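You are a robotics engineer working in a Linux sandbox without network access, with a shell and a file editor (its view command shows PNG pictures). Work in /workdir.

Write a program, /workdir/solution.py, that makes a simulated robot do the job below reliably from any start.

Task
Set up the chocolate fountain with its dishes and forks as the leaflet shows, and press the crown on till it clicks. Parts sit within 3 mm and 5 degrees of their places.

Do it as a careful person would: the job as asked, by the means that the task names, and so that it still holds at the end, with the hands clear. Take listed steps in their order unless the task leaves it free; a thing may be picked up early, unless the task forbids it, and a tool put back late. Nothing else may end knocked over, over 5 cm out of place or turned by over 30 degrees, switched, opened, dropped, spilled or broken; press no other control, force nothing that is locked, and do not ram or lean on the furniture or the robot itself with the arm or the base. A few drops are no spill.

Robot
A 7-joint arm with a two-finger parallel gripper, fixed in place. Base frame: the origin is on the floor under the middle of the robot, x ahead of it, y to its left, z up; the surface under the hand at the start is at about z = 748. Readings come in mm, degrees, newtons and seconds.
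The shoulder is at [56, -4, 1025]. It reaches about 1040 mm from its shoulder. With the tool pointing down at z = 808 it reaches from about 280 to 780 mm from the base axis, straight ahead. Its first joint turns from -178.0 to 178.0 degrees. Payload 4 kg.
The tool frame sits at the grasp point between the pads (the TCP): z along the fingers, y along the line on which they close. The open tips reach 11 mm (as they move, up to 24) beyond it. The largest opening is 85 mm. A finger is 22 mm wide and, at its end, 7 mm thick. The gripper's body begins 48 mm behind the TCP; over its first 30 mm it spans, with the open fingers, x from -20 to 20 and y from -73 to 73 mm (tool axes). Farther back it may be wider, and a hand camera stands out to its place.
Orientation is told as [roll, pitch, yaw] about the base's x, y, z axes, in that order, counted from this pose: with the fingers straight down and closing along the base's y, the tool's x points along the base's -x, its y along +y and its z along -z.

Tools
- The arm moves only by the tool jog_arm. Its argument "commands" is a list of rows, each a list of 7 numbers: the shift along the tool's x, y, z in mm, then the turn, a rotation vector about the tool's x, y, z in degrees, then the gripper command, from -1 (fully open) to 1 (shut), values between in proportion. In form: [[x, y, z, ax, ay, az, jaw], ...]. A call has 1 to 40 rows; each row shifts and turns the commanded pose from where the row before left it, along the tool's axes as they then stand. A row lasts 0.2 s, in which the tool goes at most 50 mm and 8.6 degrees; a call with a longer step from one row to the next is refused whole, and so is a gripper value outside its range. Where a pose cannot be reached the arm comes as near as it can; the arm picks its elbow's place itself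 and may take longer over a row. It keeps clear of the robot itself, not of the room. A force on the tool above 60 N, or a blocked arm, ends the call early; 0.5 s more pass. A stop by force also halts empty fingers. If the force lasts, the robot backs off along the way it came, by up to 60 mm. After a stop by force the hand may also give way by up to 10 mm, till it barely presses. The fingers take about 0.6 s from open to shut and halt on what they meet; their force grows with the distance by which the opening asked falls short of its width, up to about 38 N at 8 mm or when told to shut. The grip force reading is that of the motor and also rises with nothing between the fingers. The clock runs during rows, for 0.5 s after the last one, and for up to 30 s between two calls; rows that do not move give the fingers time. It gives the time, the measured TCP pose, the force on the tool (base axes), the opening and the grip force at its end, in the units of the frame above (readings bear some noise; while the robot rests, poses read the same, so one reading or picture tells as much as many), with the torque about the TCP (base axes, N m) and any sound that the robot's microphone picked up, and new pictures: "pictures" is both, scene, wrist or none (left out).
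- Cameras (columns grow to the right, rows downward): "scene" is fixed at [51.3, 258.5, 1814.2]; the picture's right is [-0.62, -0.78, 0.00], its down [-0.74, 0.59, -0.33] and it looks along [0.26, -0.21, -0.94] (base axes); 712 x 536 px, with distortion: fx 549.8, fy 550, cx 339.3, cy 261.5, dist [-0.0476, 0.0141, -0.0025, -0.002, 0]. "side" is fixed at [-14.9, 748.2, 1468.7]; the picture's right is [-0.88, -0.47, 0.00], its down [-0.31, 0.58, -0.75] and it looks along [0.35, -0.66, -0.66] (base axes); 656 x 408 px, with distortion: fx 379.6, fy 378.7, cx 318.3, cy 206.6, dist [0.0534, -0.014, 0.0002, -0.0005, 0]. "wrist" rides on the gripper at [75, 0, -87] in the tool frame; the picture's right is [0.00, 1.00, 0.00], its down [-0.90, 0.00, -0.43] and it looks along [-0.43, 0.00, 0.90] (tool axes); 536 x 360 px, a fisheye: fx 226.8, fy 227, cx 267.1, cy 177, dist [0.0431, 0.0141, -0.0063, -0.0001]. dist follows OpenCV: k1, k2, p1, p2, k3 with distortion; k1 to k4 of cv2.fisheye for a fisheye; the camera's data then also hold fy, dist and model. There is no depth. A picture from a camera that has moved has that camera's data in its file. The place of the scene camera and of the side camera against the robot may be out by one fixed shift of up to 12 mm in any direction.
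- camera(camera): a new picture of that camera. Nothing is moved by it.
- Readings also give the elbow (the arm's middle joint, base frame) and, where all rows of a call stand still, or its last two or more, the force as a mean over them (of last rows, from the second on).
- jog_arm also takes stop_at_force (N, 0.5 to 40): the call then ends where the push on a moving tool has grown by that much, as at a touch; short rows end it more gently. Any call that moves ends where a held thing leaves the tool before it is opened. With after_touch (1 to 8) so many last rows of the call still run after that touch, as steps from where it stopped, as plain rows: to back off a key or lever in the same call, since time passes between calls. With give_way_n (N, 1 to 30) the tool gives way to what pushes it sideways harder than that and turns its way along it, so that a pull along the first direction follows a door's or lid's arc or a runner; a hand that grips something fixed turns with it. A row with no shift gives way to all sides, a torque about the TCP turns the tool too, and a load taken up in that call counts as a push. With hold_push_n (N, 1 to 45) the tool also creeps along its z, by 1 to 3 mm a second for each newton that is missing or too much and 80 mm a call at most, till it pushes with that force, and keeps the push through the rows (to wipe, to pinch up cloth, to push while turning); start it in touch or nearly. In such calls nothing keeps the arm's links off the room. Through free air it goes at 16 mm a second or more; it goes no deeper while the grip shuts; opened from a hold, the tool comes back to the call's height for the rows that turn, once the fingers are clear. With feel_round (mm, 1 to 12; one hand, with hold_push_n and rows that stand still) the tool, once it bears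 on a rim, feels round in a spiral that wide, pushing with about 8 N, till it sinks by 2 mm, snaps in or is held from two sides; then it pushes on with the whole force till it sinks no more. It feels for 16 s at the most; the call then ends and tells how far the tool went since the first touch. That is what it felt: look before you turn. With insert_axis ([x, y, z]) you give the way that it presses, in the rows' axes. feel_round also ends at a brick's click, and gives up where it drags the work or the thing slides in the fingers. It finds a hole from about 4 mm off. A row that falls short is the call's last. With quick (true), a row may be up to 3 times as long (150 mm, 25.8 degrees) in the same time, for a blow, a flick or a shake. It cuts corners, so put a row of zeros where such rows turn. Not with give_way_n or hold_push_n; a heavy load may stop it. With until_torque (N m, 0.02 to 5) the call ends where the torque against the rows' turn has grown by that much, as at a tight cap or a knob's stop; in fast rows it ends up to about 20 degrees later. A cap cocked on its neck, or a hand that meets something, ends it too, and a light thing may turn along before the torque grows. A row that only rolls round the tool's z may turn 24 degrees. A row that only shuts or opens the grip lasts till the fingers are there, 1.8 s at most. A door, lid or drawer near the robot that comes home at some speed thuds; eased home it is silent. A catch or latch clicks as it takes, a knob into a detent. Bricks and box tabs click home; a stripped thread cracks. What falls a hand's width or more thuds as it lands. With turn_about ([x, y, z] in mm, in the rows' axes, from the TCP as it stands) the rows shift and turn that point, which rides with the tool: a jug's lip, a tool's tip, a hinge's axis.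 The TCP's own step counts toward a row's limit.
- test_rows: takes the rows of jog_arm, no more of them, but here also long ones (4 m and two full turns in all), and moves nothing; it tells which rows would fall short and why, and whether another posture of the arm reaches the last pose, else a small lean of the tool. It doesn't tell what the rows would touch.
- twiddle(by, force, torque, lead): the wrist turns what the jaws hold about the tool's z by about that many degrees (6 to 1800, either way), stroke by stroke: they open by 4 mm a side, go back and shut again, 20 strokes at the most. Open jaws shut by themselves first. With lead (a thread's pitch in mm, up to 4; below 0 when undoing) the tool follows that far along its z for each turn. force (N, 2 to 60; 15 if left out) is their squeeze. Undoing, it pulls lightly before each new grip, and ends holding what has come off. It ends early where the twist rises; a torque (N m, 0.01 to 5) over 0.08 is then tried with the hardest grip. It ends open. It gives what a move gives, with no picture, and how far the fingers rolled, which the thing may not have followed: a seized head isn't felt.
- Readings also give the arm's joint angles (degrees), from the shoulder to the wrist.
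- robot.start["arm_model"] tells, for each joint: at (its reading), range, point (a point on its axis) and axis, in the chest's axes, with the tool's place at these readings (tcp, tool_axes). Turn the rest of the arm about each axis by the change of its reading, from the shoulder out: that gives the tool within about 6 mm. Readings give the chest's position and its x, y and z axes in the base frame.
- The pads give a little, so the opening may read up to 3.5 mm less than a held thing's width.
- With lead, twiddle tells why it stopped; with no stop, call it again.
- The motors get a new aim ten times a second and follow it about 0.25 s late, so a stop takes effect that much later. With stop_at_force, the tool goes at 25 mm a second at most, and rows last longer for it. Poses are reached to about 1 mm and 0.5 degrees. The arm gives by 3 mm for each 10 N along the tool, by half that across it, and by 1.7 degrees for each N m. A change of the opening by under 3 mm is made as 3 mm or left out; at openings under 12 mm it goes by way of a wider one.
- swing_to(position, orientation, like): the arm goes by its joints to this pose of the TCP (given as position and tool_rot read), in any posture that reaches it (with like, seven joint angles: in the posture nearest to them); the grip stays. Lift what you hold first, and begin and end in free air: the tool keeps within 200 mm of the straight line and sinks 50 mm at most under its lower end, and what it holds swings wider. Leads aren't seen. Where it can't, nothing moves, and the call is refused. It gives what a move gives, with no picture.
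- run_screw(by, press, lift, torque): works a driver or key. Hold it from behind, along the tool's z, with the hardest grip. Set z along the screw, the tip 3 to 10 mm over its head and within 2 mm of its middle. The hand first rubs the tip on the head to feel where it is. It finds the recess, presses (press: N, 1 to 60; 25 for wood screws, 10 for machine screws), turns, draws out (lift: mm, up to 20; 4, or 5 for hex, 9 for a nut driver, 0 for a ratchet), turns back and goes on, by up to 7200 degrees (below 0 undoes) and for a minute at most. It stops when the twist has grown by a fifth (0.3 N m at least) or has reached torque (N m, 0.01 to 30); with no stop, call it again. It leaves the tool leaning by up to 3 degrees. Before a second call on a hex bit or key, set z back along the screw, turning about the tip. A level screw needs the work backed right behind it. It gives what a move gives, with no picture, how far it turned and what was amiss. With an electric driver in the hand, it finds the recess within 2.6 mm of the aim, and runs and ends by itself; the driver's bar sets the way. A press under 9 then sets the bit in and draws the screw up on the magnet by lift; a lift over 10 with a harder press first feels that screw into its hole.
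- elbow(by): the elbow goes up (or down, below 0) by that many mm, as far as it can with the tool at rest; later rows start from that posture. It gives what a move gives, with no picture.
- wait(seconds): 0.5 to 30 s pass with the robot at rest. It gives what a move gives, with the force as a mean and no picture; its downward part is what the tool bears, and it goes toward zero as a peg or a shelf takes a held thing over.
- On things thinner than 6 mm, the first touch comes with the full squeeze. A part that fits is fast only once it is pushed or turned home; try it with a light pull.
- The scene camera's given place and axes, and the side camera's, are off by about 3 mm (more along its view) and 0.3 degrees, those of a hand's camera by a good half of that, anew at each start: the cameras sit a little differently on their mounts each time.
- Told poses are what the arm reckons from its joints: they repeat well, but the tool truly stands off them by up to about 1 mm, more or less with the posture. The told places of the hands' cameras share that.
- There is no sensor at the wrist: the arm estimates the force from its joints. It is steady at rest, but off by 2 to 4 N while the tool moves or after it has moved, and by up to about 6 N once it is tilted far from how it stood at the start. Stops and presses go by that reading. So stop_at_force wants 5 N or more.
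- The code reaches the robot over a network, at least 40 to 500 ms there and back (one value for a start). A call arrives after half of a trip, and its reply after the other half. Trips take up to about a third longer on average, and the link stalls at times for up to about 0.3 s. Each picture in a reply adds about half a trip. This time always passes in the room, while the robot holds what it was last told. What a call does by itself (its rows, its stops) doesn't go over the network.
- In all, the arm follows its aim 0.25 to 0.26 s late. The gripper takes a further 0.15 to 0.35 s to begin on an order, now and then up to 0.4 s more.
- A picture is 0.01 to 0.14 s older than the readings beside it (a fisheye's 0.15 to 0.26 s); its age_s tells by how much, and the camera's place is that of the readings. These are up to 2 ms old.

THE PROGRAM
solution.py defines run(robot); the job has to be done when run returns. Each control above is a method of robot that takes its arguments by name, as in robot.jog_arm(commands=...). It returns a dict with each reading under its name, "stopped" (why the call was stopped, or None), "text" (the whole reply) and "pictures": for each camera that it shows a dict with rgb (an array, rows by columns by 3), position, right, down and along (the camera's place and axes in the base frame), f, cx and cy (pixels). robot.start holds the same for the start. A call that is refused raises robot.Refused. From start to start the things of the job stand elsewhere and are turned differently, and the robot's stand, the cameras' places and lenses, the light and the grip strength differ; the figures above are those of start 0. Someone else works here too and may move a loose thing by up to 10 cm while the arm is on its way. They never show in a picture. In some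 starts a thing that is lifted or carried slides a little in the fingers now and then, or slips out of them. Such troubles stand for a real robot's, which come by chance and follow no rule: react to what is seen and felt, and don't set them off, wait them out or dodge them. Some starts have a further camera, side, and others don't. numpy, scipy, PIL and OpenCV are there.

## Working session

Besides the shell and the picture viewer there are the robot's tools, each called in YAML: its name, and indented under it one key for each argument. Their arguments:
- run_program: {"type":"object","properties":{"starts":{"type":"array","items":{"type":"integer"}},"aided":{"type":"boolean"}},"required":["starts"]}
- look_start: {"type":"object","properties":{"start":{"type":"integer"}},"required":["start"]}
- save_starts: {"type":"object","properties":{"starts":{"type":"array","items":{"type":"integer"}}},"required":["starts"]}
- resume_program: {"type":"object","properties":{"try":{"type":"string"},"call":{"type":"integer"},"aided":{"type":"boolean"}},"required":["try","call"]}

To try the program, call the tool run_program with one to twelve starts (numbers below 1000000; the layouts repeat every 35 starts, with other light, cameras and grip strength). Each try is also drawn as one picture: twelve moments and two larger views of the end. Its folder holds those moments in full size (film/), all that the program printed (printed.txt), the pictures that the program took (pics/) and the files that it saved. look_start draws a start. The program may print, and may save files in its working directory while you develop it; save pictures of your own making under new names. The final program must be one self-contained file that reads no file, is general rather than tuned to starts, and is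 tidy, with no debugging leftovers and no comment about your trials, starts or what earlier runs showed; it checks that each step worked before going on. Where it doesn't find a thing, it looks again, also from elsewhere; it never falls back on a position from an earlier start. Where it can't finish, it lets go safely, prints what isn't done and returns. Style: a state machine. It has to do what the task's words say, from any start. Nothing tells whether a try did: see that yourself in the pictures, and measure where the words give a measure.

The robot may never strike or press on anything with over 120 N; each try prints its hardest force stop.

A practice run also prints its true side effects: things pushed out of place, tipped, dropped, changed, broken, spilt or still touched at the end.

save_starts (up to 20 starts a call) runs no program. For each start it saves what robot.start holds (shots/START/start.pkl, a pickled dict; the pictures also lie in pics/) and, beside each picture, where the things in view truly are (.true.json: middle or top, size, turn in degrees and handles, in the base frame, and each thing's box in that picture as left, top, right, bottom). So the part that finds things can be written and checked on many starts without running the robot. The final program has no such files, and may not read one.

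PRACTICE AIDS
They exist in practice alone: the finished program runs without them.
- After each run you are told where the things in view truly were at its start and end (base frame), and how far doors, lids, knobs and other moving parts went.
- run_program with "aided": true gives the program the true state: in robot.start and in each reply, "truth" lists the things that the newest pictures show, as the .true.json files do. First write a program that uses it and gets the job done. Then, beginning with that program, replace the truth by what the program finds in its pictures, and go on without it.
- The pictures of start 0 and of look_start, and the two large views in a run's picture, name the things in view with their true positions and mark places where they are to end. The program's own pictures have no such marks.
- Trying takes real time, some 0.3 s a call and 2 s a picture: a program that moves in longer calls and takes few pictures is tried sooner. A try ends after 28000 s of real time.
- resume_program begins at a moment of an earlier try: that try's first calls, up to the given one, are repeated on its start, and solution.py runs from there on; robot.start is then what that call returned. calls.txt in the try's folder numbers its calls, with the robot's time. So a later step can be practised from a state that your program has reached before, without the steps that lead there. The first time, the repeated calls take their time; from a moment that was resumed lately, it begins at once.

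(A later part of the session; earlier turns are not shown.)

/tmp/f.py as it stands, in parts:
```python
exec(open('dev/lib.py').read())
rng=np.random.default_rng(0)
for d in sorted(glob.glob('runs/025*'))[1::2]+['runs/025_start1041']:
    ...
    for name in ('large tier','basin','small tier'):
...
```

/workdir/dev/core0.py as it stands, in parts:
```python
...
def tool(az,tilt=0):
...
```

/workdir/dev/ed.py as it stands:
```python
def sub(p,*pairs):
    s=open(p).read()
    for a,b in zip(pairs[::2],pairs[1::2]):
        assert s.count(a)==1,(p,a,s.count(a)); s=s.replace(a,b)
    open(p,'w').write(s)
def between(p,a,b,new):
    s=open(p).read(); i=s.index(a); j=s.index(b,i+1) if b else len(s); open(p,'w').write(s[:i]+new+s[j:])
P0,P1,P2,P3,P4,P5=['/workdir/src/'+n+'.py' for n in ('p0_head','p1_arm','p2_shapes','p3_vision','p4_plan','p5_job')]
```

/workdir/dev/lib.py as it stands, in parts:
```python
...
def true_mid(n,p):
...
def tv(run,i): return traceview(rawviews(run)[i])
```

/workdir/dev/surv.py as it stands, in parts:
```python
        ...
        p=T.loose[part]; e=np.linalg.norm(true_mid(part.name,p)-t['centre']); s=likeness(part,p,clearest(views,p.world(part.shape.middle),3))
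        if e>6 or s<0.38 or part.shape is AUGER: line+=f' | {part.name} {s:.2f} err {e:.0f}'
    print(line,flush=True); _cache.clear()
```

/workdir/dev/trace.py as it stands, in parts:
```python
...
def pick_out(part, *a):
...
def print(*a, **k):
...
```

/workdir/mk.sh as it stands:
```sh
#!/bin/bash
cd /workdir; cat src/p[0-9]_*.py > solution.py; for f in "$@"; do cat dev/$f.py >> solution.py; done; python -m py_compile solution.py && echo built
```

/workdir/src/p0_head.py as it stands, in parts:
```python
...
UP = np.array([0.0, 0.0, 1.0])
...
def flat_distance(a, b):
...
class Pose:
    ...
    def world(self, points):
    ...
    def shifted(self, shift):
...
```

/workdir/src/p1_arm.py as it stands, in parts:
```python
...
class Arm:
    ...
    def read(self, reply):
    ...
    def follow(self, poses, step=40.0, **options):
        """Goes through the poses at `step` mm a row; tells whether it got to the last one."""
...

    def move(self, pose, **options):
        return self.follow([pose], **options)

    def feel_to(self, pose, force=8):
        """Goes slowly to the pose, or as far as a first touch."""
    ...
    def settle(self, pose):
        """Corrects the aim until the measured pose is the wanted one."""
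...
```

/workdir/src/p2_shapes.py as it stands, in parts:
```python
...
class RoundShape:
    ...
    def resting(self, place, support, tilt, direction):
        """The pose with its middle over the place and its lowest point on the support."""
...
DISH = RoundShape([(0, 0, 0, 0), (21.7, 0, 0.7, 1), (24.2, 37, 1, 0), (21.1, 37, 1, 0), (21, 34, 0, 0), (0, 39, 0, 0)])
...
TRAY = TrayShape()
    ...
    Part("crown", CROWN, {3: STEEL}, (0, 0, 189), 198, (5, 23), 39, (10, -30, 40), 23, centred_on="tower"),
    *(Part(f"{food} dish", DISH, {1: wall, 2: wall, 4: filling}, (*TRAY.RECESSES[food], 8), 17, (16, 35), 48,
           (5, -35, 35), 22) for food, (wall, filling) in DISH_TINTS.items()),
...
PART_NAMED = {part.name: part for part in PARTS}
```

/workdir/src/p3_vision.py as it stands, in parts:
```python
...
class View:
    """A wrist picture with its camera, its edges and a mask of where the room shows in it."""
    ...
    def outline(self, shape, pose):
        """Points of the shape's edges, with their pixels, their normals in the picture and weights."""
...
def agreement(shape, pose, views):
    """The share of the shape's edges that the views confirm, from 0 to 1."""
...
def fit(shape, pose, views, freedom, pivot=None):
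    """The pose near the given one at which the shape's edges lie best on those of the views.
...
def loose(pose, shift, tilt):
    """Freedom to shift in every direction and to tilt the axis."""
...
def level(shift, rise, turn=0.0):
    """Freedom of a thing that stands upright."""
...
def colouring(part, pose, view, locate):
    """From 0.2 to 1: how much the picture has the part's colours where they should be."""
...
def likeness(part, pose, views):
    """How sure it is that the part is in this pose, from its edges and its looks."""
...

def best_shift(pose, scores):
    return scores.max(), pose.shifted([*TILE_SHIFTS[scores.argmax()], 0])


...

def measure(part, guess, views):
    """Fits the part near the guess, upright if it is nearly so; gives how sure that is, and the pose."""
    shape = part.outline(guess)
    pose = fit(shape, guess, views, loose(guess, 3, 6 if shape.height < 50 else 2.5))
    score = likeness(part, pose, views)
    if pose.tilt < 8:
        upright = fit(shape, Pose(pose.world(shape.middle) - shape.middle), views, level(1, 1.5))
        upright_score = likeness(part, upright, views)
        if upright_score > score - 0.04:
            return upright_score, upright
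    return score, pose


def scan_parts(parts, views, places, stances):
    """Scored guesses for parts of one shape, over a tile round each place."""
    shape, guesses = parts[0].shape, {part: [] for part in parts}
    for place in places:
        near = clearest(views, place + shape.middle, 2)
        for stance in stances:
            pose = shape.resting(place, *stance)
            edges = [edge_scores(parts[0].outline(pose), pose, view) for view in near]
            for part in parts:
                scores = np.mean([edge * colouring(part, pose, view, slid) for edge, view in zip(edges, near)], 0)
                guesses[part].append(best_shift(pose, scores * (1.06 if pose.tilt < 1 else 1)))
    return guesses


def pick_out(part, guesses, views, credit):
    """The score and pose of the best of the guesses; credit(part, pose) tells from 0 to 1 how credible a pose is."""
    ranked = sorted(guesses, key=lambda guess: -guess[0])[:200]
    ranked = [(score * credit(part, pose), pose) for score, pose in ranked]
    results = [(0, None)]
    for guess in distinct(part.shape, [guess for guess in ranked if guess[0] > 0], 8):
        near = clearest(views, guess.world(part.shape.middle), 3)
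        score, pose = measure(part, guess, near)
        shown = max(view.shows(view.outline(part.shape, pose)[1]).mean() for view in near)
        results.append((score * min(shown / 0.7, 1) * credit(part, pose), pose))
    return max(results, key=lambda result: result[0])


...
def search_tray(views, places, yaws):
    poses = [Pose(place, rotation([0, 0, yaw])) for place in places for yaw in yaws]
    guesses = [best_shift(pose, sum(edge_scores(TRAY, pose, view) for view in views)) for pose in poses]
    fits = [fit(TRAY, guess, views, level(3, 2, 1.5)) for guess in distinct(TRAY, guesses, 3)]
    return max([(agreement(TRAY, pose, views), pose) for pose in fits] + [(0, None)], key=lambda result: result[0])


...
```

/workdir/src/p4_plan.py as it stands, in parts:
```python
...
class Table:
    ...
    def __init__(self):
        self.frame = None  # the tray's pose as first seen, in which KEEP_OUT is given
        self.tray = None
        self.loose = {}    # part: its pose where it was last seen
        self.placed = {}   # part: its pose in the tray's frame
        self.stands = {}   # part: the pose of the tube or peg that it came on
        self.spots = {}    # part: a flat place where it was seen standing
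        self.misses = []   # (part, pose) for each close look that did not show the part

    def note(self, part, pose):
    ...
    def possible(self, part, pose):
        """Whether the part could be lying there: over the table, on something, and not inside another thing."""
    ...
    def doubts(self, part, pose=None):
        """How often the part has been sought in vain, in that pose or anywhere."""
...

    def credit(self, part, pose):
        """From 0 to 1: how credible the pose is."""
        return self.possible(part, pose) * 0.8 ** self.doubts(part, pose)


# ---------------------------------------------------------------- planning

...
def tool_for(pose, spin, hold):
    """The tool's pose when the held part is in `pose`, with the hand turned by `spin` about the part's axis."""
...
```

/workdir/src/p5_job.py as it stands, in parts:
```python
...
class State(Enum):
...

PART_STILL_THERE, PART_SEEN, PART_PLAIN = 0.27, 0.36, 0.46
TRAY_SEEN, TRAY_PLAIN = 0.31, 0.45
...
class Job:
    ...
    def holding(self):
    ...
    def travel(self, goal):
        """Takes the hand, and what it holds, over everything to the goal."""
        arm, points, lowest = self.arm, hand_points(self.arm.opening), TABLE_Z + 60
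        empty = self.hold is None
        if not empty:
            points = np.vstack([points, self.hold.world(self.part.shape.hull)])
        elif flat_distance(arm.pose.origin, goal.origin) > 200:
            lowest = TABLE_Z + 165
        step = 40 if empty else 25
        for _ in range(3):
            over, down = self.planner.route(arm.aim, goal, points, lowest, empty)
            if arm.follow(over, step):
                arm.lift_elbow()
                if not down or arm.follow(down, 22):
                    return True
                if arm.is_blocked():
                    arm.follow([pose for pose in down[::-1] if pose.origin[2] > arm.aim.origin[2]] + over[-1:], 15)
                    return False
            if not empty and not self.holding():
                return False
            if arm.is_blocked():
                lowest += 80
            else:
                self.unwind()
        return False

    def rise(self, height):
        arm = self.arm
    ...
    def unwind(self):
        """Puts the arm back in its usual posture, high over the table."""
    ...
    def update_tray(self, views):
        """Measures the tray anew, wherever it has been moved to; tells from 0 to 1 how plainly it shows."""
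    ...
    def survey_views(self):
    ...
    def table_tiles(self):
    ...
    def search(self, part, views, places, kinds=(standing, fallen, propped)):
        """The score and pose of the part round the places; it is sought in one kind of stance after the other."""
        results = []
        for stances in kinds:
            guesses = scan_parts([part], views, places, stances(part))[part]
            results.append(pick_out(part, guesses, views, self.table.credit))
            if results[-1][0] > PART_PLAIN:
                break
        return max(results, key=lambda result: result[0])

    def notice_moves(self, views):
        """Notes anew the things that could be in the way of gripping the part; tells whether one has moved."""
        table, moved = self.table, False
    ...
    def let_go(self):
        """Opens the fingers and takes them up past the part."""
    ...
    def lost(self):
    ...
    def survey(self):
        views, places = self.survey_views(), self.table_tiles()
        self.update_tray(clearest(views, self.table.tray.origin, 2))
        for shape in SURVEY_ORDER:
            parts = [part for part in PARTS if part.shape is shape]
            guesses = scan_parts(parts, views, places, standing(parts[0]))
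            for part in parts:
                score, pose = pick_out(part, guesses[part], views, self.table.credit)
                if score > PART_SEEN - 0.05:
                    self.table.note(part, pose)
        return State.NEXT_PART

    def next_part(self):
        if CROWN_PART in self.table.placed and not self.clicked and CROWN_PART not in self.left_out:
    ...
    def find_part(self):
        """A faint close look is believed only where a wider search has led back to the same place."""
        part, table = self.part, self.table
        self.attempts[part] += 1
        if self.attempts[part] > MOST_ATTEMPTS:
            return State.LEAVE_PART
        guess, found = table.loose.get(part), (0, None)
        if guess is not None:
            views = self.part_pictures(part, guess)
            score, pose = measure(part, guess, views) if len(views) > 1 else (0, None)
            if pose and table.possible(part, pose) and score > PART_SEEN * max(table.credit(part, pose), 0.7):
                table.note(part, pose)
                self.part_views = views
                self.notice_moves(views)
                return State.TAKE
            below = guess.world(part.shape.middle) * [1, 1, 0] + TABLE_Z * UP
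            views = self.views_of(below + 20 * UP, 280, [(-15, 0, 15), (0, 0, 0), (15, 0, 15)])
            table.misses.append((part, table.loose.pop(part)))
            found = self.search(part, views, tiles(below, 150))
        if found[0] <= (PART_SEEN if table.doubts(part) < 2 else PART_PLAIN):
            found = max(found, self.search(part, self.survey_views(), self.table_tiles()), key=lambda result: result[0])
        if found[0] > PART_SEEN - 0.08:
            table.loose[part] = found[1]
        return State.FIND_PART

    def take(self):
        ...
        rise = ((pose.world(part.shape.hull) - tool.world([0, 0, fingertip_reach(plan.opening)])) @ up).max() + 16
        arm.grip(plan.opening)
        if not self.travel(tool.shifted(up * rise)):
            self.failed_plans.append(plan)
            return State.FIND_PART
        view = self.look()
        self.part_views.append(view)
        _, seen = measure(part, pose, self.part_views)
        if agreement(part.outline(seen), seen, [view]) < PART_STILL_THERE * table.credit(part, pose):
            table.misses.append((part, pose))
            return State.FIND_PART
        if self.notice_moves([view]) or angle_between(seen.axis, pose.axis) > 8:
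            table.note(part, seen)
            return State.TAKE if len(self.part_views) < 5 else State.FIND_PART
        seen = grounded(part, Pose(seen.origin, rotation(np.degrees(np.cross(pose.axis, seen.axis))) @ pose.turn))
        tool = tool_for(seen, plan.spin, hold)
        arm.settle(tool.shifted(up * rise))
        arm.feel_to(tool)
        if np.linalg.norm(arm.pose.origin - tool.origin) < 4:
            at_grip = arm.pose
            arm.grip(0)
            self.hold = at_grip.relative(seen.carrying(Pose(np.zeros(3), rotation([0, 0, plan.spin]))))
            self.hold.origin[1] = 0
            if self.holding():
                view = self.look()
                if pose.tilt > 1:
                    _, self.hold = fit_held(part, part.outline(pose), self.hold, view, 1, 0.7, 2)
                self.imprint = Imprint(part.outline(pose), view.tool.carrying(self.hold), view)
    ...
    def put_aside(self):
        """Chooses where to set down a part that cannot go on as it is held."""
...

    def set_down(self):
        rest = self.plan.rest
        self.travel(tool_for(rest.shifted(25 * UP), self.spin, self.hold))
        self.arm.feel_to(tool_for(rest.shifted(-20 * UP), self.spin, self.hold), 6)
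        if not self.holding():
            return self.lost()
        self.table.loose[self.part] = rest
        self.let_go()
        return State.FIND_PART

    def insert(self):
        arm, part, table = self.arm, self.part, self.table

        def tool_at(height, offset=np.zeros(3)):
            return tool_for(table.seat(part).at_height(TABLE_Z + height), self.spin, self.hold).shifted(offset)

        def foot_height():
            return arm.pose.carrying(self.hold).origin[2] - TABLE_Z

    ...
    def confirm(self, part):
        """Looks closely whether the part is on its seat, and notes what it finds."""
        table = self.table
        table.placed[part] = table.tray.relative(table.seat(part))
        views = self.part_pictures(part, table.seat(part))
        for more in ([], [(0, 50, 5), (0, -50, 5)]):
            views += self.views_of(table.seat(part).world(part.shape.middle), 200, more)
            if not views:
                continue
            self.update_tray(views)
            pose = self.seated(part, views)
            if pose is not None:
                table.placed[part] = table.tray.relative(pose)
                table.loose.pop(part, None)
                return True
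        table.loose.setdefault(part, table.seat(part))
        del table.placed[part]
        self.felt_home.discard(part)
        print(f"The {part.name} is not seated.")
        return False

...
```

View /workdir/v/m1.jpg

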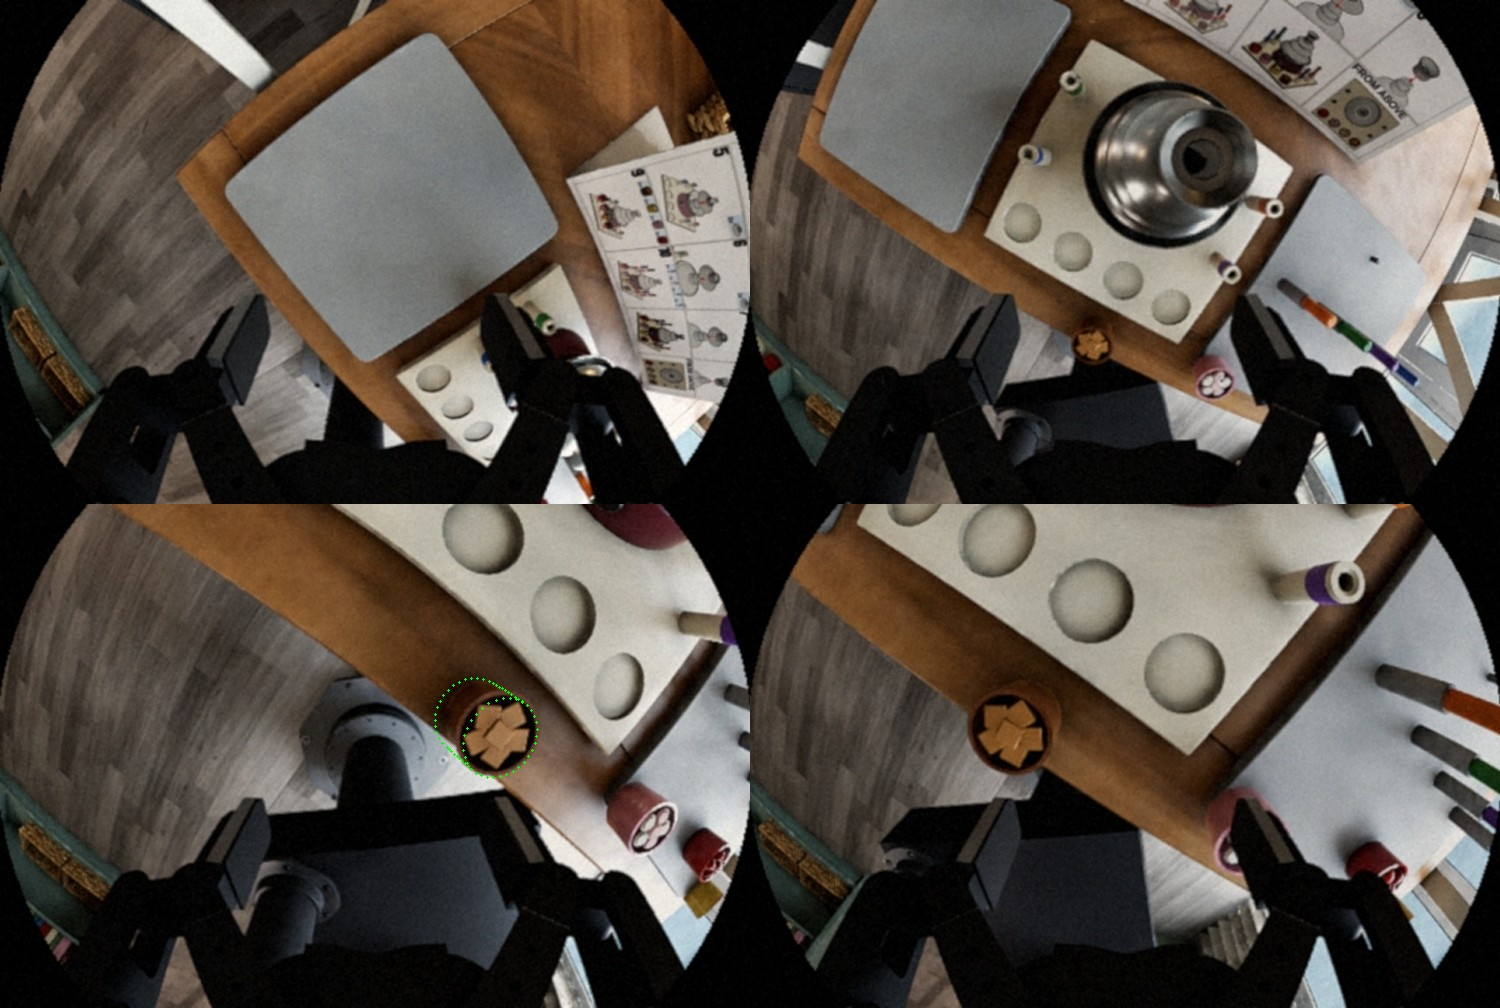

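```bash
cd /workdir && sed -n '400,470p' runs/026_start1046/trace.txt | grep -v "  view" | sed "s/'out of reach, approached as far as the arm can'//; s/chest axes.*//" | cut -c1-175 | awk 'NR<14 || (NR>30 && NR<52)'; echo ...; sed -n '540,580p' runs/026_start1046/trace.txt | grep -v "  view" | sed "s/'out of reach, approached as far as the arm can'//; s/chest axes.*//" | cut -c1-175 | tail -26
cat > /tmp/i.py <<'E'
exec(open('dev/lib.py').read())
run='026_start1046'; part=PART_NAMED['fudge dish']; views=[tv(run,i) for i in (74,75)]; T=views[0].tray
g=views[0].loose[part]; mid=g.world(DISH.middle)
for name,q in (('flip',g),('upright',Pose(mid-DISH.middle)),*[(f'tilt{d}',DISH.resting(mid+[0,5,0],754,14,d)) for d in (0,90,180,270)]):
    s,p=measure(part,q,views); print(name,round(s,2),true_mid('dish',p)-[105,317,768],round(p.tilt,1),round(agreement(DISH,p,views),2),[round(colouring(part,p,v,View.project),2) for v in views])
E
python /tmp/i.py
```

```text
TAKE fudge dish -> CARRY t=882 call 439 cpu 214 J3 -6.2
  jog 440 {} [-120.3  244.4  121.6] tilt 133.6 F [-0.8, 0.8, 1.1] w 47.7  {: "row 16 (row 16: the arm would meet the robot's body; short by 6.0 mm and 4.0 degrees)"}
  SHORT [-120.3  244.4  121.6] tilt 133.6 goal [-124.8  240.6  121.6] tilt 130.1 [108.0, 75.4, -39.4, 31.7, 68.6, 115.9, 42.4] 
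  jog 441 {} [-120.5  243.9  142.4] tilt 133.5 F [-1.6, -0.2, 0.9] w 47.7  {: "row 2 (row 2: the arm would meet the robot's body; short by 7.0 mm and 0.0 degrees)"}
  SHORT [-120.5  243.9  142.4] tilt 133.5 goal [-189.9  146.6  339. ] tilt 133.6 [108.3, 73.9, -39.0, 30.8, 68.4, 117.3, 43.9] 
  swing 442 False [108.3, 73.9, -39.0, 30.8, 68.4, 117.3, 43.9]
  jog 443 {} [-121.8  243.4  133. ] tilt 132.9 F [0.0, -0.1, 0.6] w 47.7  {: "row 2 (row 2: the arm would meet the robot's body; short by 12.0 mm and 1.0 degrees)"}
  SHORT [-121.8  243.4  133. ] tilt 132.9 goal [-124.8  240.6   99.8] tilt 130.1 [108.6, 74.9, -38.5, 30.6, 68.4, 117.2, 43.6] 
  jog 444 {} [-121.9  243.5  138.3] tilt 132.8 F [-1.9, -1.7, 2.5] w 47.7  {: "row 2 (row 2: the arm would meet the robot's body; short by 20.0 mm and 0.0 degrees)"}
  SHORT [-121.9  243.5  138.3] tilt 132.8 goal [-199.9  133.3  339. ] tilt 132.9 [108.7, 74.5, -38.4, 30.4, 68.4, 117.6, 44.0] 
  swing 445 False [108.7, 74.5, -38.4, 30.4, 68.4, 117.6, 44.0]
  jog 446 {} [-121.6  243.5  134.2] tilt 132.4 F [-2.2, -1.0, 1.0] w 47.7  {: "row 2 (row 2: the arm would meet the robot's body; short by 16.0 mm and 1.0 degrees)"}
  SHORT [-121.6  243.5  134.2] tilt 132.4 goal [-124.8  240.6   99.8] tilt 130.1 [109.1, 75.6, -38.0, 28.7, 68.6, 118.1, 44.7] 
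  jog 458 {} [-123.4  240.5  141.9] tilt 132.3 F [-1.7, 0.4, 1.8] w 58.0  {'heard': 'thud'}
  jog 459 {} [-123.4  240.5  142.9] tilt 132.3 F [-1.9, -1.1, 1.0] w 58.0  {: "row 1 (row 1: the arm would meet the robot's body; short by 12.0 mm and 0.0 degrees)"}
  SHORT [-123.4  240.5  142.9] tilt 132.3 goal [-123.3  240.6  193.9] tilt 132.4 [109.3, 73.8, -35.0, 30.5, 65.5, 117.5, 44.5] stops so far: 2
SET_DOWN fudge dish -> FIND_PART t=903 call 459 cpu 215 J3 -35.0
FIND_PART fudge dish -> LEAVE_PART t=903 call 459 cpu 215 J3 -35.0
LEAVE_PART fudge dish -> NEXT_PART t=903 call 459 cpu 215 J3 -35.0
NEXT_PART banana dish -> FIND_PART t=903 call 459 cpu 215 J3 -35.0
  jog 461 {} [-123.4  240.5  143. ] tilt 132.3 F [-1.9, -0.9, 1.2] w 84.7  {: "row 1 (row 1: the arm would meet the robot's body; short by 39.0 mm and 0.0 degrees)"}
  SHORT [-123.4  240.5  143. ] tilt 132.3 goal [-134.3 -391.8  248.6] tilt 178.0 [109.3, 73.8, -35.0, 30.5, 65.5, 117.5, 44.5] stops so far: 2
  jog 462 {} [-123.4  240.5  143. ] tilt 132.3 F [-2.0, -1.2, 1.2] w 84.7  {: "row 2 (row 2: the arm would meet the robot's body; short by 39.0 mm and 0.0 degrees)"}
  SHORT [-123.4  240.5  143. ] tilt 132.3 goal [-175.6  167.2  300. ] tilt 132.3 [109.3, 73.8, -35.0, 30.5, 65.5, 117.5, 44.5] stops so far: 2
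  swing 463 False [109.3, 73.8, -35.0, 30.5, 65.5, 117.5, 44.5]
  jog 464 {} [-123.4  240.5  143. ] tilt 132.3 F [-2.1, -1.2, 1.2] w 84.7  {: "row 1 (row 1: the arm would meet the robot's body; short by 39.0 mm and 0.0 degrees)"}
  SHORT [-123.4  240.5  143. ] tilt 132.3 goal [-134.3 -391.8  248.6] tilt 178.0 [109.3, 73.8, -35.0, 30.5, 65.5, 117.5, 44.5] stops so far: 2
  jog 465 {} [-123.4  240.5  143. ] tilt 132.3 F [-1.9, -1.1, 1.2] w 84.7  {: "row 2 (row 2: the arm would meet the robot's body; short by 39.0 mm and 0.0 degrees)"}
  SHORT [-123.4  240.5  143. ] tilt 132.3 goal [-175.6  167.2  300. ] tilt 132.3 [109.3, 73.8, -35.0, 30.5, 65.5, 117.5, 44.5] stops so far: 2
  swing 466 False [109.3, 73.8, -35.0, 30.5, 65.5, 117.5, 44.5]
  jog 467 {} [-123.4  240.5  143. ] tilt 132.3 F [-1.9, -1.2, 1.1] w 84.7  {: "row 1 (row 1: the arm would meet the robot's body; short by 39.0 mm and 0.0 degrees)"}
  SHORT [-123.4  240.5  143. ] tilt 132.3 goal [-134.3 -391.8  248.6] tilt 178.0 [109.3, 73.8, -35.0, 30.5, 65.5, 117.5, 44.5] stops so far: 2
  jog 468 {} [-123.4  240.5  143. ] tilt 132.3 F [-1.9, -1.2, 1.2] w 84.7  {: "row 2 (row 2: the arm would meet the robot's body; short by 39.0 mm and 0.0 degrees)"}
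  SHORT [-123.4  240.5  143. ] tilt 132.3 goal [-175.6  167.2  300. ] tilt 132.3 [109.3, 73.8, -35.0, 30.5, 65.5, 117.5, 44.5] stops so far: 2
...
  SHORT [-123.4  240.5  143. ] tilt 132.3 goal [-175.6  167.2  300. ] tilt 132.3 [109.3, 73.8, -35.0, 30.5, 65.5, 117.5, 44.5] stops so far: 2
  swing 523 False [109.3, 73.8, -35.0, 30.5, 65.5, 117.5, 44.5]
  elbow 525 [60.9, 33.4, -47.5, 83.3, 29.9, 63.0, -22.9] -> [85.7, 26.0, -5.4, 84.2, 3.1, 57.9, -2.2] dt 2.2 moved [-0.2  0.1 -0.1]
  elbow 534 [36.9, 13.9, 27.1, 103.4, -9.2, 52.7, 9.5] -> [37.0, 13.9, 27.1, 103.4, -9.1, 52.6, 9.4] dt 0.9 moved [-0.2  0.4  0.1]
  search banana dish 0.42 [-158.7 -444.4    8.8] tilt 21.1 ERR [-1.4  0.1  0.7] truetilt 23
  search banana dish 0.43 [-155.8 -456.4   49.9] tilt 168.0 ERR [-0.8 -1.1  3. ] truetilt 23
  search banana dish 0.35 [-148.7 -435.8   17.3] tilt 29.9 ERR [-0.7  9.3  7.9] truetilt 23
FIND_PART banana dish -> FIND_PART t=966 call 535 cpu 268 J3 27.1
  elbow 537 [35.8, 23.8, 22.9, 121.0, -15.4, 35.8, 6.1] -> [35.7, 23.9, 22.9, 121.0, -15.5, 35.8, 6.2] dt 0.9 moved [ 0.1 -0.1  0. ]
  elbow 540 [33.3, 10.5, 37.9, 118.7, -7.6, 51.1, -13.1] -> [33.4, 10.5, 37.9, 118.7, -7.5, 51.1, -13.2] dt 0.9 moved [0.3 0.4 0. ]
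  measure 0.44 [34. 55.] [-155.4 -456.9   45.5] tilt 161.4 ERR [-0.2  3.1 -0.7] truetilt 23
FIND_PART banana dish -> TAKE t=1004 call 542 cpu 268 J3 33.3
  plan Plan(lean=-120, spin=np.float64(-127.5), opening=64, rest=Pose(origin=array([-27. , 726.9, 784.6]), turn=array([[-0. ,  0.1,  1. ],
       [ 0. , -1. ,  0.1],
       [ 1. ,  0. ,  0. ]]))) [-54.   41.4  -1.8]
  elbow 545 [89.0, 56.2, 71.3, 127.0, -23.6, 26.8, -63.4] -> [54.5, 34.9, 14.8, 125.6, 54.7, 41.3, -143.7] dt 4.1 moved [ 0.3  0.1 -0.5]
  measure 0.41 [31. 57. 36.] [-154.6 -457.4   45.4] tilt 160.6 ERR [ 0.2  3.1 -0.8] truetilt 23
  jog 551 {'stop_at_force': 8} [-152.7 -439.7   35.6] tilt 138.9 F [-3.2, -1.1, 0.4] w 64.0  
  grip 46.0 48.2
TAKE banana dish -> CARRY t=1026 call 554 cpu 271 J3 16.0
  elbow 557 [103.3, 68.0, -31.4, 22.9, 59.9, 95.4, 70.2] -> [104.8, 67.0, -20.8, 23.2, 50.1, 93.5, 71.5] dt 1.2 moved [ 0.2  0.  -0.4]
  held 0.59 foot change [ 0.1 -0.3  0.2] swing 0.1 ERR [1.5 0.1 1.4] truetilt 94
CARRY banana dish -> SET_DOWN t=1042 call 559 cpu 272 J3 -19.8
  jog 562 {'stop_at_force': 6} [  2.5 333.8  52.6] tilt 148.9 F [0.8, -0.2, 0.3] w 46.0 stopped in row 8: the force on the tool changed by as much a 
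SET_DOWN banana dish -> FIND_PART t=1050 call 564 cpu 272 J3 -18.9
  jog 566 {} [-30.8 295.3 312.8] tilt 150.4 F [-0.9, -1.0, 1.6] w 85.1  {: 'row 10 (row 10: joint 4 at its end (1 is at the shoulder); short by 3.0 mm and 4.0 degrees)'}
flip 0.45 [-2.04  0.39  0.05] 175.8 0.45 [np.float64(1.0), np.float64(1.0)]
upright 0.51 [0.02 0.14 2.31] 0.0 0.51 [np.float64(1.0), np.float64(1.0)]
tilt0 0.38 [-3.06  1.72  4.15] 11.8 0.38 [np.float64(1.0), np.float64(1.0)]
tilt90 0.51 [0.03 0.18 2.38] 0.0 0.51 [np.float64(1.0), np.float64(1.0)]
tilt180 0.37 [2.21 1.34 5.05] 9.5 0.37 [np.float64(1.0), np.float64(1.0)]
tilt270 0.32 [-1.06  2.93  5.6 ] 11.2 0.32 [np.float64(1.0), np.float64(1.0)]
```

```bash
cd /workdir && python - <<'E'
exec(open('dev/ed.py').read())
sub(P2,"DISH, {1: wall, 2: wall, 4: filling},","DISH, {0: wall, 1: wall, 2: wall, 4: filling},")
between(P3,"def measure(part, guess, views):","def scan_parts",'''def measure(part, guess, views):
    """Fits the part near the guess, upright if that shows about as well; gives how sure that is, and the pose."""
    shape = part.outline(guess)
    pose = fit(shape, guess, views, loose(guess, 3, 6 if shape.height < 50 else 2.5))
    score = likeness(part, pose, views)
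    if pose.tilt < 8 or (not shape.slender and abs(pose.tilt - 90) > 60):
        freedom, favour = (level(1, 1.5), 0.04) if pose.tilt < 8 else (level(2.5, 2.5), 0)
        upright = fit(shape, Pose(pose.world(shape.middle) - shape.middle), views, freedom)
        upright_score = likeness(part, upright, views)
        if upright_score + favour > score:
            return upright_score, upright
    return score, pose


''')
sub(P4,"""        self.misses = []   # (part, pose) for each close look that did not show the part
""","""        self.misses = []   # (part, pose) for each time that the part was sought or taken there in vain
        self.handled = set()
""")
between(P4,"    def credit(self, part, pose):","# ---------------------------------------------------------------- planning",'''    def trust(self, part, pose):
        return 0.8 ** self.doubts(part, pose)

    def credit(self, part, pose):
        """From 0 to 1: how credible the pose is; a part that the hand has not been at has hardly fallen over."""
        unlikely = pose.tilt > 45 and part not in self.handled
        return self.possible(part, pose) * self.trust(part, pose) * (0.7 if unlikely else 1)


''')
sub(P1,'''    def move(self, pose, **options):
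''','''    def back_off(self, poses):
        """Goes a little way back along the poses that it could not follow to their end."""
        reached = int(np.argmin([np.linalg.norm(pose.origin - self.pose.origin)
                                 + 100 * np.abs(pose.turn - self.pose.turn).max() for pose in poses]))
        self.follow(poses[max(reached - 4, 0):reached][::-1], 20)

    def move(self, pose, **options):
''')
sub(P5,"""            else:
                self.unwind()
        return False
""","""            else:
                arm.back_off(over + down)
                self.unwind()
        return False
""",
"""        results = []
        for stances in kinds:
""","""        results = [(0, None)]
        for stances in kinds if views else ():
""",
"score > PART_SEEN * max(table.credit(part, pose), 0.7)","score > PART_SEEN * max(table.trust(part, pose), 0.7)",
"< PART_STILL_THERE * table.credit(part, pose):","< PART_STILL_THERE * table.trust(part, pose):",
"""        arm.settle(tool.shifted(up * rise))
        arm.feel_to(tool)
""","""        arm.settle(tool.shifted(up * rise))
        table.handled.add(part)
        arm.feel_to(tool)
""")
between(P5,"    def set_down(self):","    def insert(self):",'''    def set_down(self):
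        arm, table, rest = self.arm, self.table, self.plan.rest
        if self.travel(tool_for(rest.shifted(25 * UP), self.spin, self.hold)):
            arm.feel_to(tool_for(rest.shifted(-20 * UP), self.spin, self.hold), 6)
        if not self.holding():
            return self.lost()
        if np.linalg.norm(arm.pose.origin - tool_for(rest, self.spin, self.hold).origin) > 22:
            middle = rest.world(self.part.shape.middle)
            del table.spots[min(table.spots, key=lambda owner: flat_distance(table.spots[owner], middle))]
            return self.put_aside()
        table.loose[self.part] = rest
        self.let_go()
        return State.FIND_PART

''')
E
grep -n "views\[0\]\|clearest(views\|update_tray(" src/p5_job.py; python /tmp/i.py
```

```text
120:    def update_tray(self, views):
128:        held = [] if self.hold is None else [(self.part.shape, views[0].tool.carrying(self.hold))]
209:                trays = [self.table.tray for view in views if self.update_tray([view]) > TRAY_SEEN + 0.06]
218:        self.update_tray(clearest(views, self.table.tray.origin, 2))
327:            if arrived and self.update_tray([view]) > TRAY_SEEN:
332:                self.update_tray([self.look()])
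369:            self.update_tray([self.look_while_holding()])
417:            self.update_tray(views)
460:        self.update_tray(views)
462:            part, clearest(views, table.seat(part).world(part.shape.middle), 2)) is None]
flip 0.5 [0.   0.16 2.38] 0.0 0.5 [np.float64(1.0), np.float64(1.0)]
upright 0.51 [0.02 0.18 2.33] 0.0 0.51 [np.float64(1.0), np.float64(1.0)]
tilt0 0.5 [0.   0.16 2.38] 0.0 0.5 [np.float64(1.0), np.float64(1.0)]
tilt90 0.5 [0.02 0.14 2.35] 0.0 0.5 [np.float64(1.0), np.float64(1.0)]
tilt180 0.5 [0.04 0.31 2.74] 0.0 0.5 [np.float64(1.0), np.float64(1.0)]
tilt270 0.51 [0.04 0.17 2.35] 0.0 0.51 [np.float64(1.0), np.float64(1.0)]
```

```bash
cd /workdir && python - <<'E'
exec(open('dev/ed.py').read())
sub(P5,"PART_STILL_THERE, PART_SEEN, PART_PLAIN = 0.27, 0.36, 0.46","PART_GLIMPSED, PART_SEEN, PART_PLAIN = 0.27, 0.36, 0.46",
"< PART_STILL_THERE * table","< PART_GLIMPSED * table",
"if score > PART_SEEN - 0.05:","if score > PART_GLIMPSED:",
"if found[0] > PART_SEEN - 0.08:","if found[0] > PART_GLIMPSED:",
"""        views, places = self.survey_views(), self.table_tiles()
""","""        views, places = self.survey_views(), self.table_tiles()
        if not views:
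            print("The table cannot be looked over.")
            return State.FINISH
""",
"""        self.update_tray(views)
        doubtful =""","""        if not views:
            print("The tray cannot be looked over once more.")
            return State.FINISH
        self.update_tray(views)
        doubtful =""")
E
./mk.sh trace; grep -n "^26[0-5]" runs/026_start1046/calls.txt | cut -c1-100; (python dev/surv.py runs/026_start1046 runs/026_start1055 runs/026_start1052 runs/025_start1043 > /tmp/s1.txt 2>&1 &); python dev/surv.py runs/024_start1030 runs/026_start1053 runs/022_start1016 runs/020_start237; sleep 10; cat /tmp/s1.txt; grep -B14 "^FIND_PART strawberry dish -> FIND_PART" runs/026_start1052/trace.txt | grep -v "view\|elbow"| cut -c1-150;  grep -B14 -A8 "^FIND_PART banana dish -> FIND_PART" runs/026_start1055/trace.txt | grep -v "view\|elbow"| cut -c1-150
```

```text
built
260:260 460.6 s jog_arm
261:261 462.8 s jog_arm
262:262 464.4 s jog_arm
263:263 465.5 s jog_arm
264:264 467.7 s jog_arm
265:265 471.9 s jog_arm
024_start1030 49s | auger 0.45 err 1
026_start1053 48s | auger 0.50 err 1
022_start1016 48s | auger 0.58 err 1 | fudge dish 0.31 err 2
020_start237 46s | auger 0.61 err 1 | fudge dish 0.36 err 1
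026_start1046 48s | auger 0.52 err 1 | tower 0.36 err 3 | fudge dish 0.31 err 5 | purple fork 0.35 err 2
026_start1055 46s | auger 0.56 err 1 | banana dish MISSING tilt 87
026_start1052 49s | auger 0.71 err 1
025_start1043 48s | auger 0.49 err 2 | strawberry dish 0.38 err 4 | blue fork 0.36 err 2
  tray True 0.65 [362.3 418.  748.1] 45.1 ERR [-0.9  0.6  0.1]
  measure 0.71 [72. 70.] [-126.1   31.8    9.5] tilt 0.0 ERR [-1.1  0.1  1.8] truetilt 0
  seated marshmallow dish 0.71 [-126.1   31.7    9.2] tilt 0.0 ERR [-1.1  0.   1.5] truetilt 0
CHECK marshmallow dish -> NEXT_PART t=674 call 341 cpu 103 J3 -13.9
NEXT_PART strawberry dish -> FIND_PART t=674 call 341 cpu 103 J3 -13.9
  measure 0.00 [1. 0.] [-139.3 -332.8   15.3] tilt 0.0 ERR [ 17.9 -95.6   3.6] truetilt 0
  search strawberry dish 0.68 [ -83.5 -251.2   12.6] tilt 0.0 ERR [-0.6  1.5  0.9] truetilt 0
FIND_PART strawberry dish -> FIND_PART t=690 call 352 cpu 104 J3 -7.8
  tray True 0.66 [399.8 522.5 747.5] 44.9 ERR [ 0.4 -0.7 -0.5]
  measure 0.69 [71. 67.] [-125.5  -96.7    9.2] tilt 0.0 ERR [ 1.1 -0.6  1.5] truetilt 0
  seated fudge dish 0.68 [-125.5  -96.6    8.8] tilt 0.0 ERR [ 1.1 -0.6  1.1] truetilt 0
CHECK fudge dish -> NEXT_PART t=609 call 312 cpu 106 J3 -8.9
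NEXT_PART banana dish -> FIND_PART t=609 call 312 cpu 106 J3 -8.9
  search banana dish 0.18 [-176.1 -474.8    6.1] tilt 11.5 ERR [-4.6 -3.8  3. ] truetilt 87
  search banana dish 0.61 [-174.4 -455.6   24.6] tilt 87.4 ERR [-0.7  0.5  2.5] truetilt 87
FIND_PART banana dish -> FIND_PART t=633 call 327 cpu 119 J3 0.0
  measure 0.57 [64. 53.] [-175.2 -456.7   22.5] tilt 86.3 ERR [-0.2 -0.5  0.8] truetilt 87
FIND_PART banana dish -> TAKE t=654 call 332 cpu 119 J3 0.3
  plan Plan(lean=65, spin=np.float64(112.5), opening=64, rest=Pose(origin=array([153.3, 602.1, 760.4]), turn=array([[1., 0., 0.],
       [0., 1., 0.],
       [0., 0., 1.]]))) [-41.5 -21.   21.5]
```

```bash
cd /workdir && python - <<'E'
exec(open('dev/ed.py').read())
sub(P4,"a part that the hand has not been at has hardly fallen over.","a part that the hand has not been at is hardly upside down.","pose.tilt > 45 and part not in self.handled","pose.tilt > 135 and part not in self.handled")
sub(P3,'''def best_shift(pose, scores):''','''def best_of(results):
    """The (score, pose) with the highest score."""
    return max(results, key=lambda result: result[0], default=(0, None))


def best_shift(pose, scores):''',
"""    results = [(0, None)]
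    for guess in distinct""","""    results = []
    for guess in distinct""",
"""    return max(results, key=lambda result: result[0])


class Imprint""","""    return best_of(results)


class Imprint""",
"    return max([(agreement(TRAY, pose, views), pose) for pose in fits] + [(0, None)], key=lambda result: result[0])","    return best_of((agreement(TRAY, pose, views), pose) for pose in fits)")
sub(P5,"        results = [(0, None)]\n","        results = []\n","        return max(results, key=lambda result: result[0])\n","        return best_of(results)\n",
"found = max(found, self.search(part, self.survey_views(), self.table_tiles()), key=lambda result: result[0])","found = best_of([found, self.search(part, self.survey_views(), self.table_tiles())])",
"""                score, pose = pick_out(part, guesses[part], views, self.table.credit)
                if score > PART_GLIMPSED:
""","""                score, pose = pick_out(part, guesses[part], views, self.table.credit)
                if score < PART_SEEN:
                    lying = self.search(part, views, places, [fallen])
                    score, pose = lying if lying[0] > PART_SEEN else (score, pose)
                if score > PART_GLIMPSED:
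""")
E
./mk.sh trace; (python dev/surv.py runs/026_start1046 runs/026_start1055 runs/025_start1043 > /tmp/s1.txt 2>&1 &); python dev/surv.py  runs/022_start1016 runs/020_start237 runs/021_start1005; sleep 30; cat /tmp/s1.txt
```

```text
built
022_start1016 54s | auger 0.58 err 1 | fudge dish 0.31 err 2
020_start237 58s | auger 0.61 err 1 | fudge dish 0.36 err 8
021_start1005 65s | auger 0.56 err 2 | purple fork 0.33 err 1
026_start1046 84s | auger 0.52 err 1 | tower 0.36 err 3 | fudge dish 0.31 err 5
026_start1055 61s | auger 0.56 err 1
025_start1043 44s | auger 0.49 err 2 | blue fork 0.36 err 1
```

```bash
cd /workdir && sed -i "s/err {e:.0f}'/err {e:.0f} tilt {p.tilt:.0f}\/{t[\"tilt\"]}'/" dev/surv.py && python dev/surv.py runs/020_start237 runs/020_start237
```

```text
020_start237 46s | auger 0.61 err 1 tilt 0/0 | fudge dish 0.35 err 1 tilt 0/0
020_start237 45s | auger 0.61 err 1 tilt 0/0 | fudge dish 0.36 err 7 tilt 96/0
```

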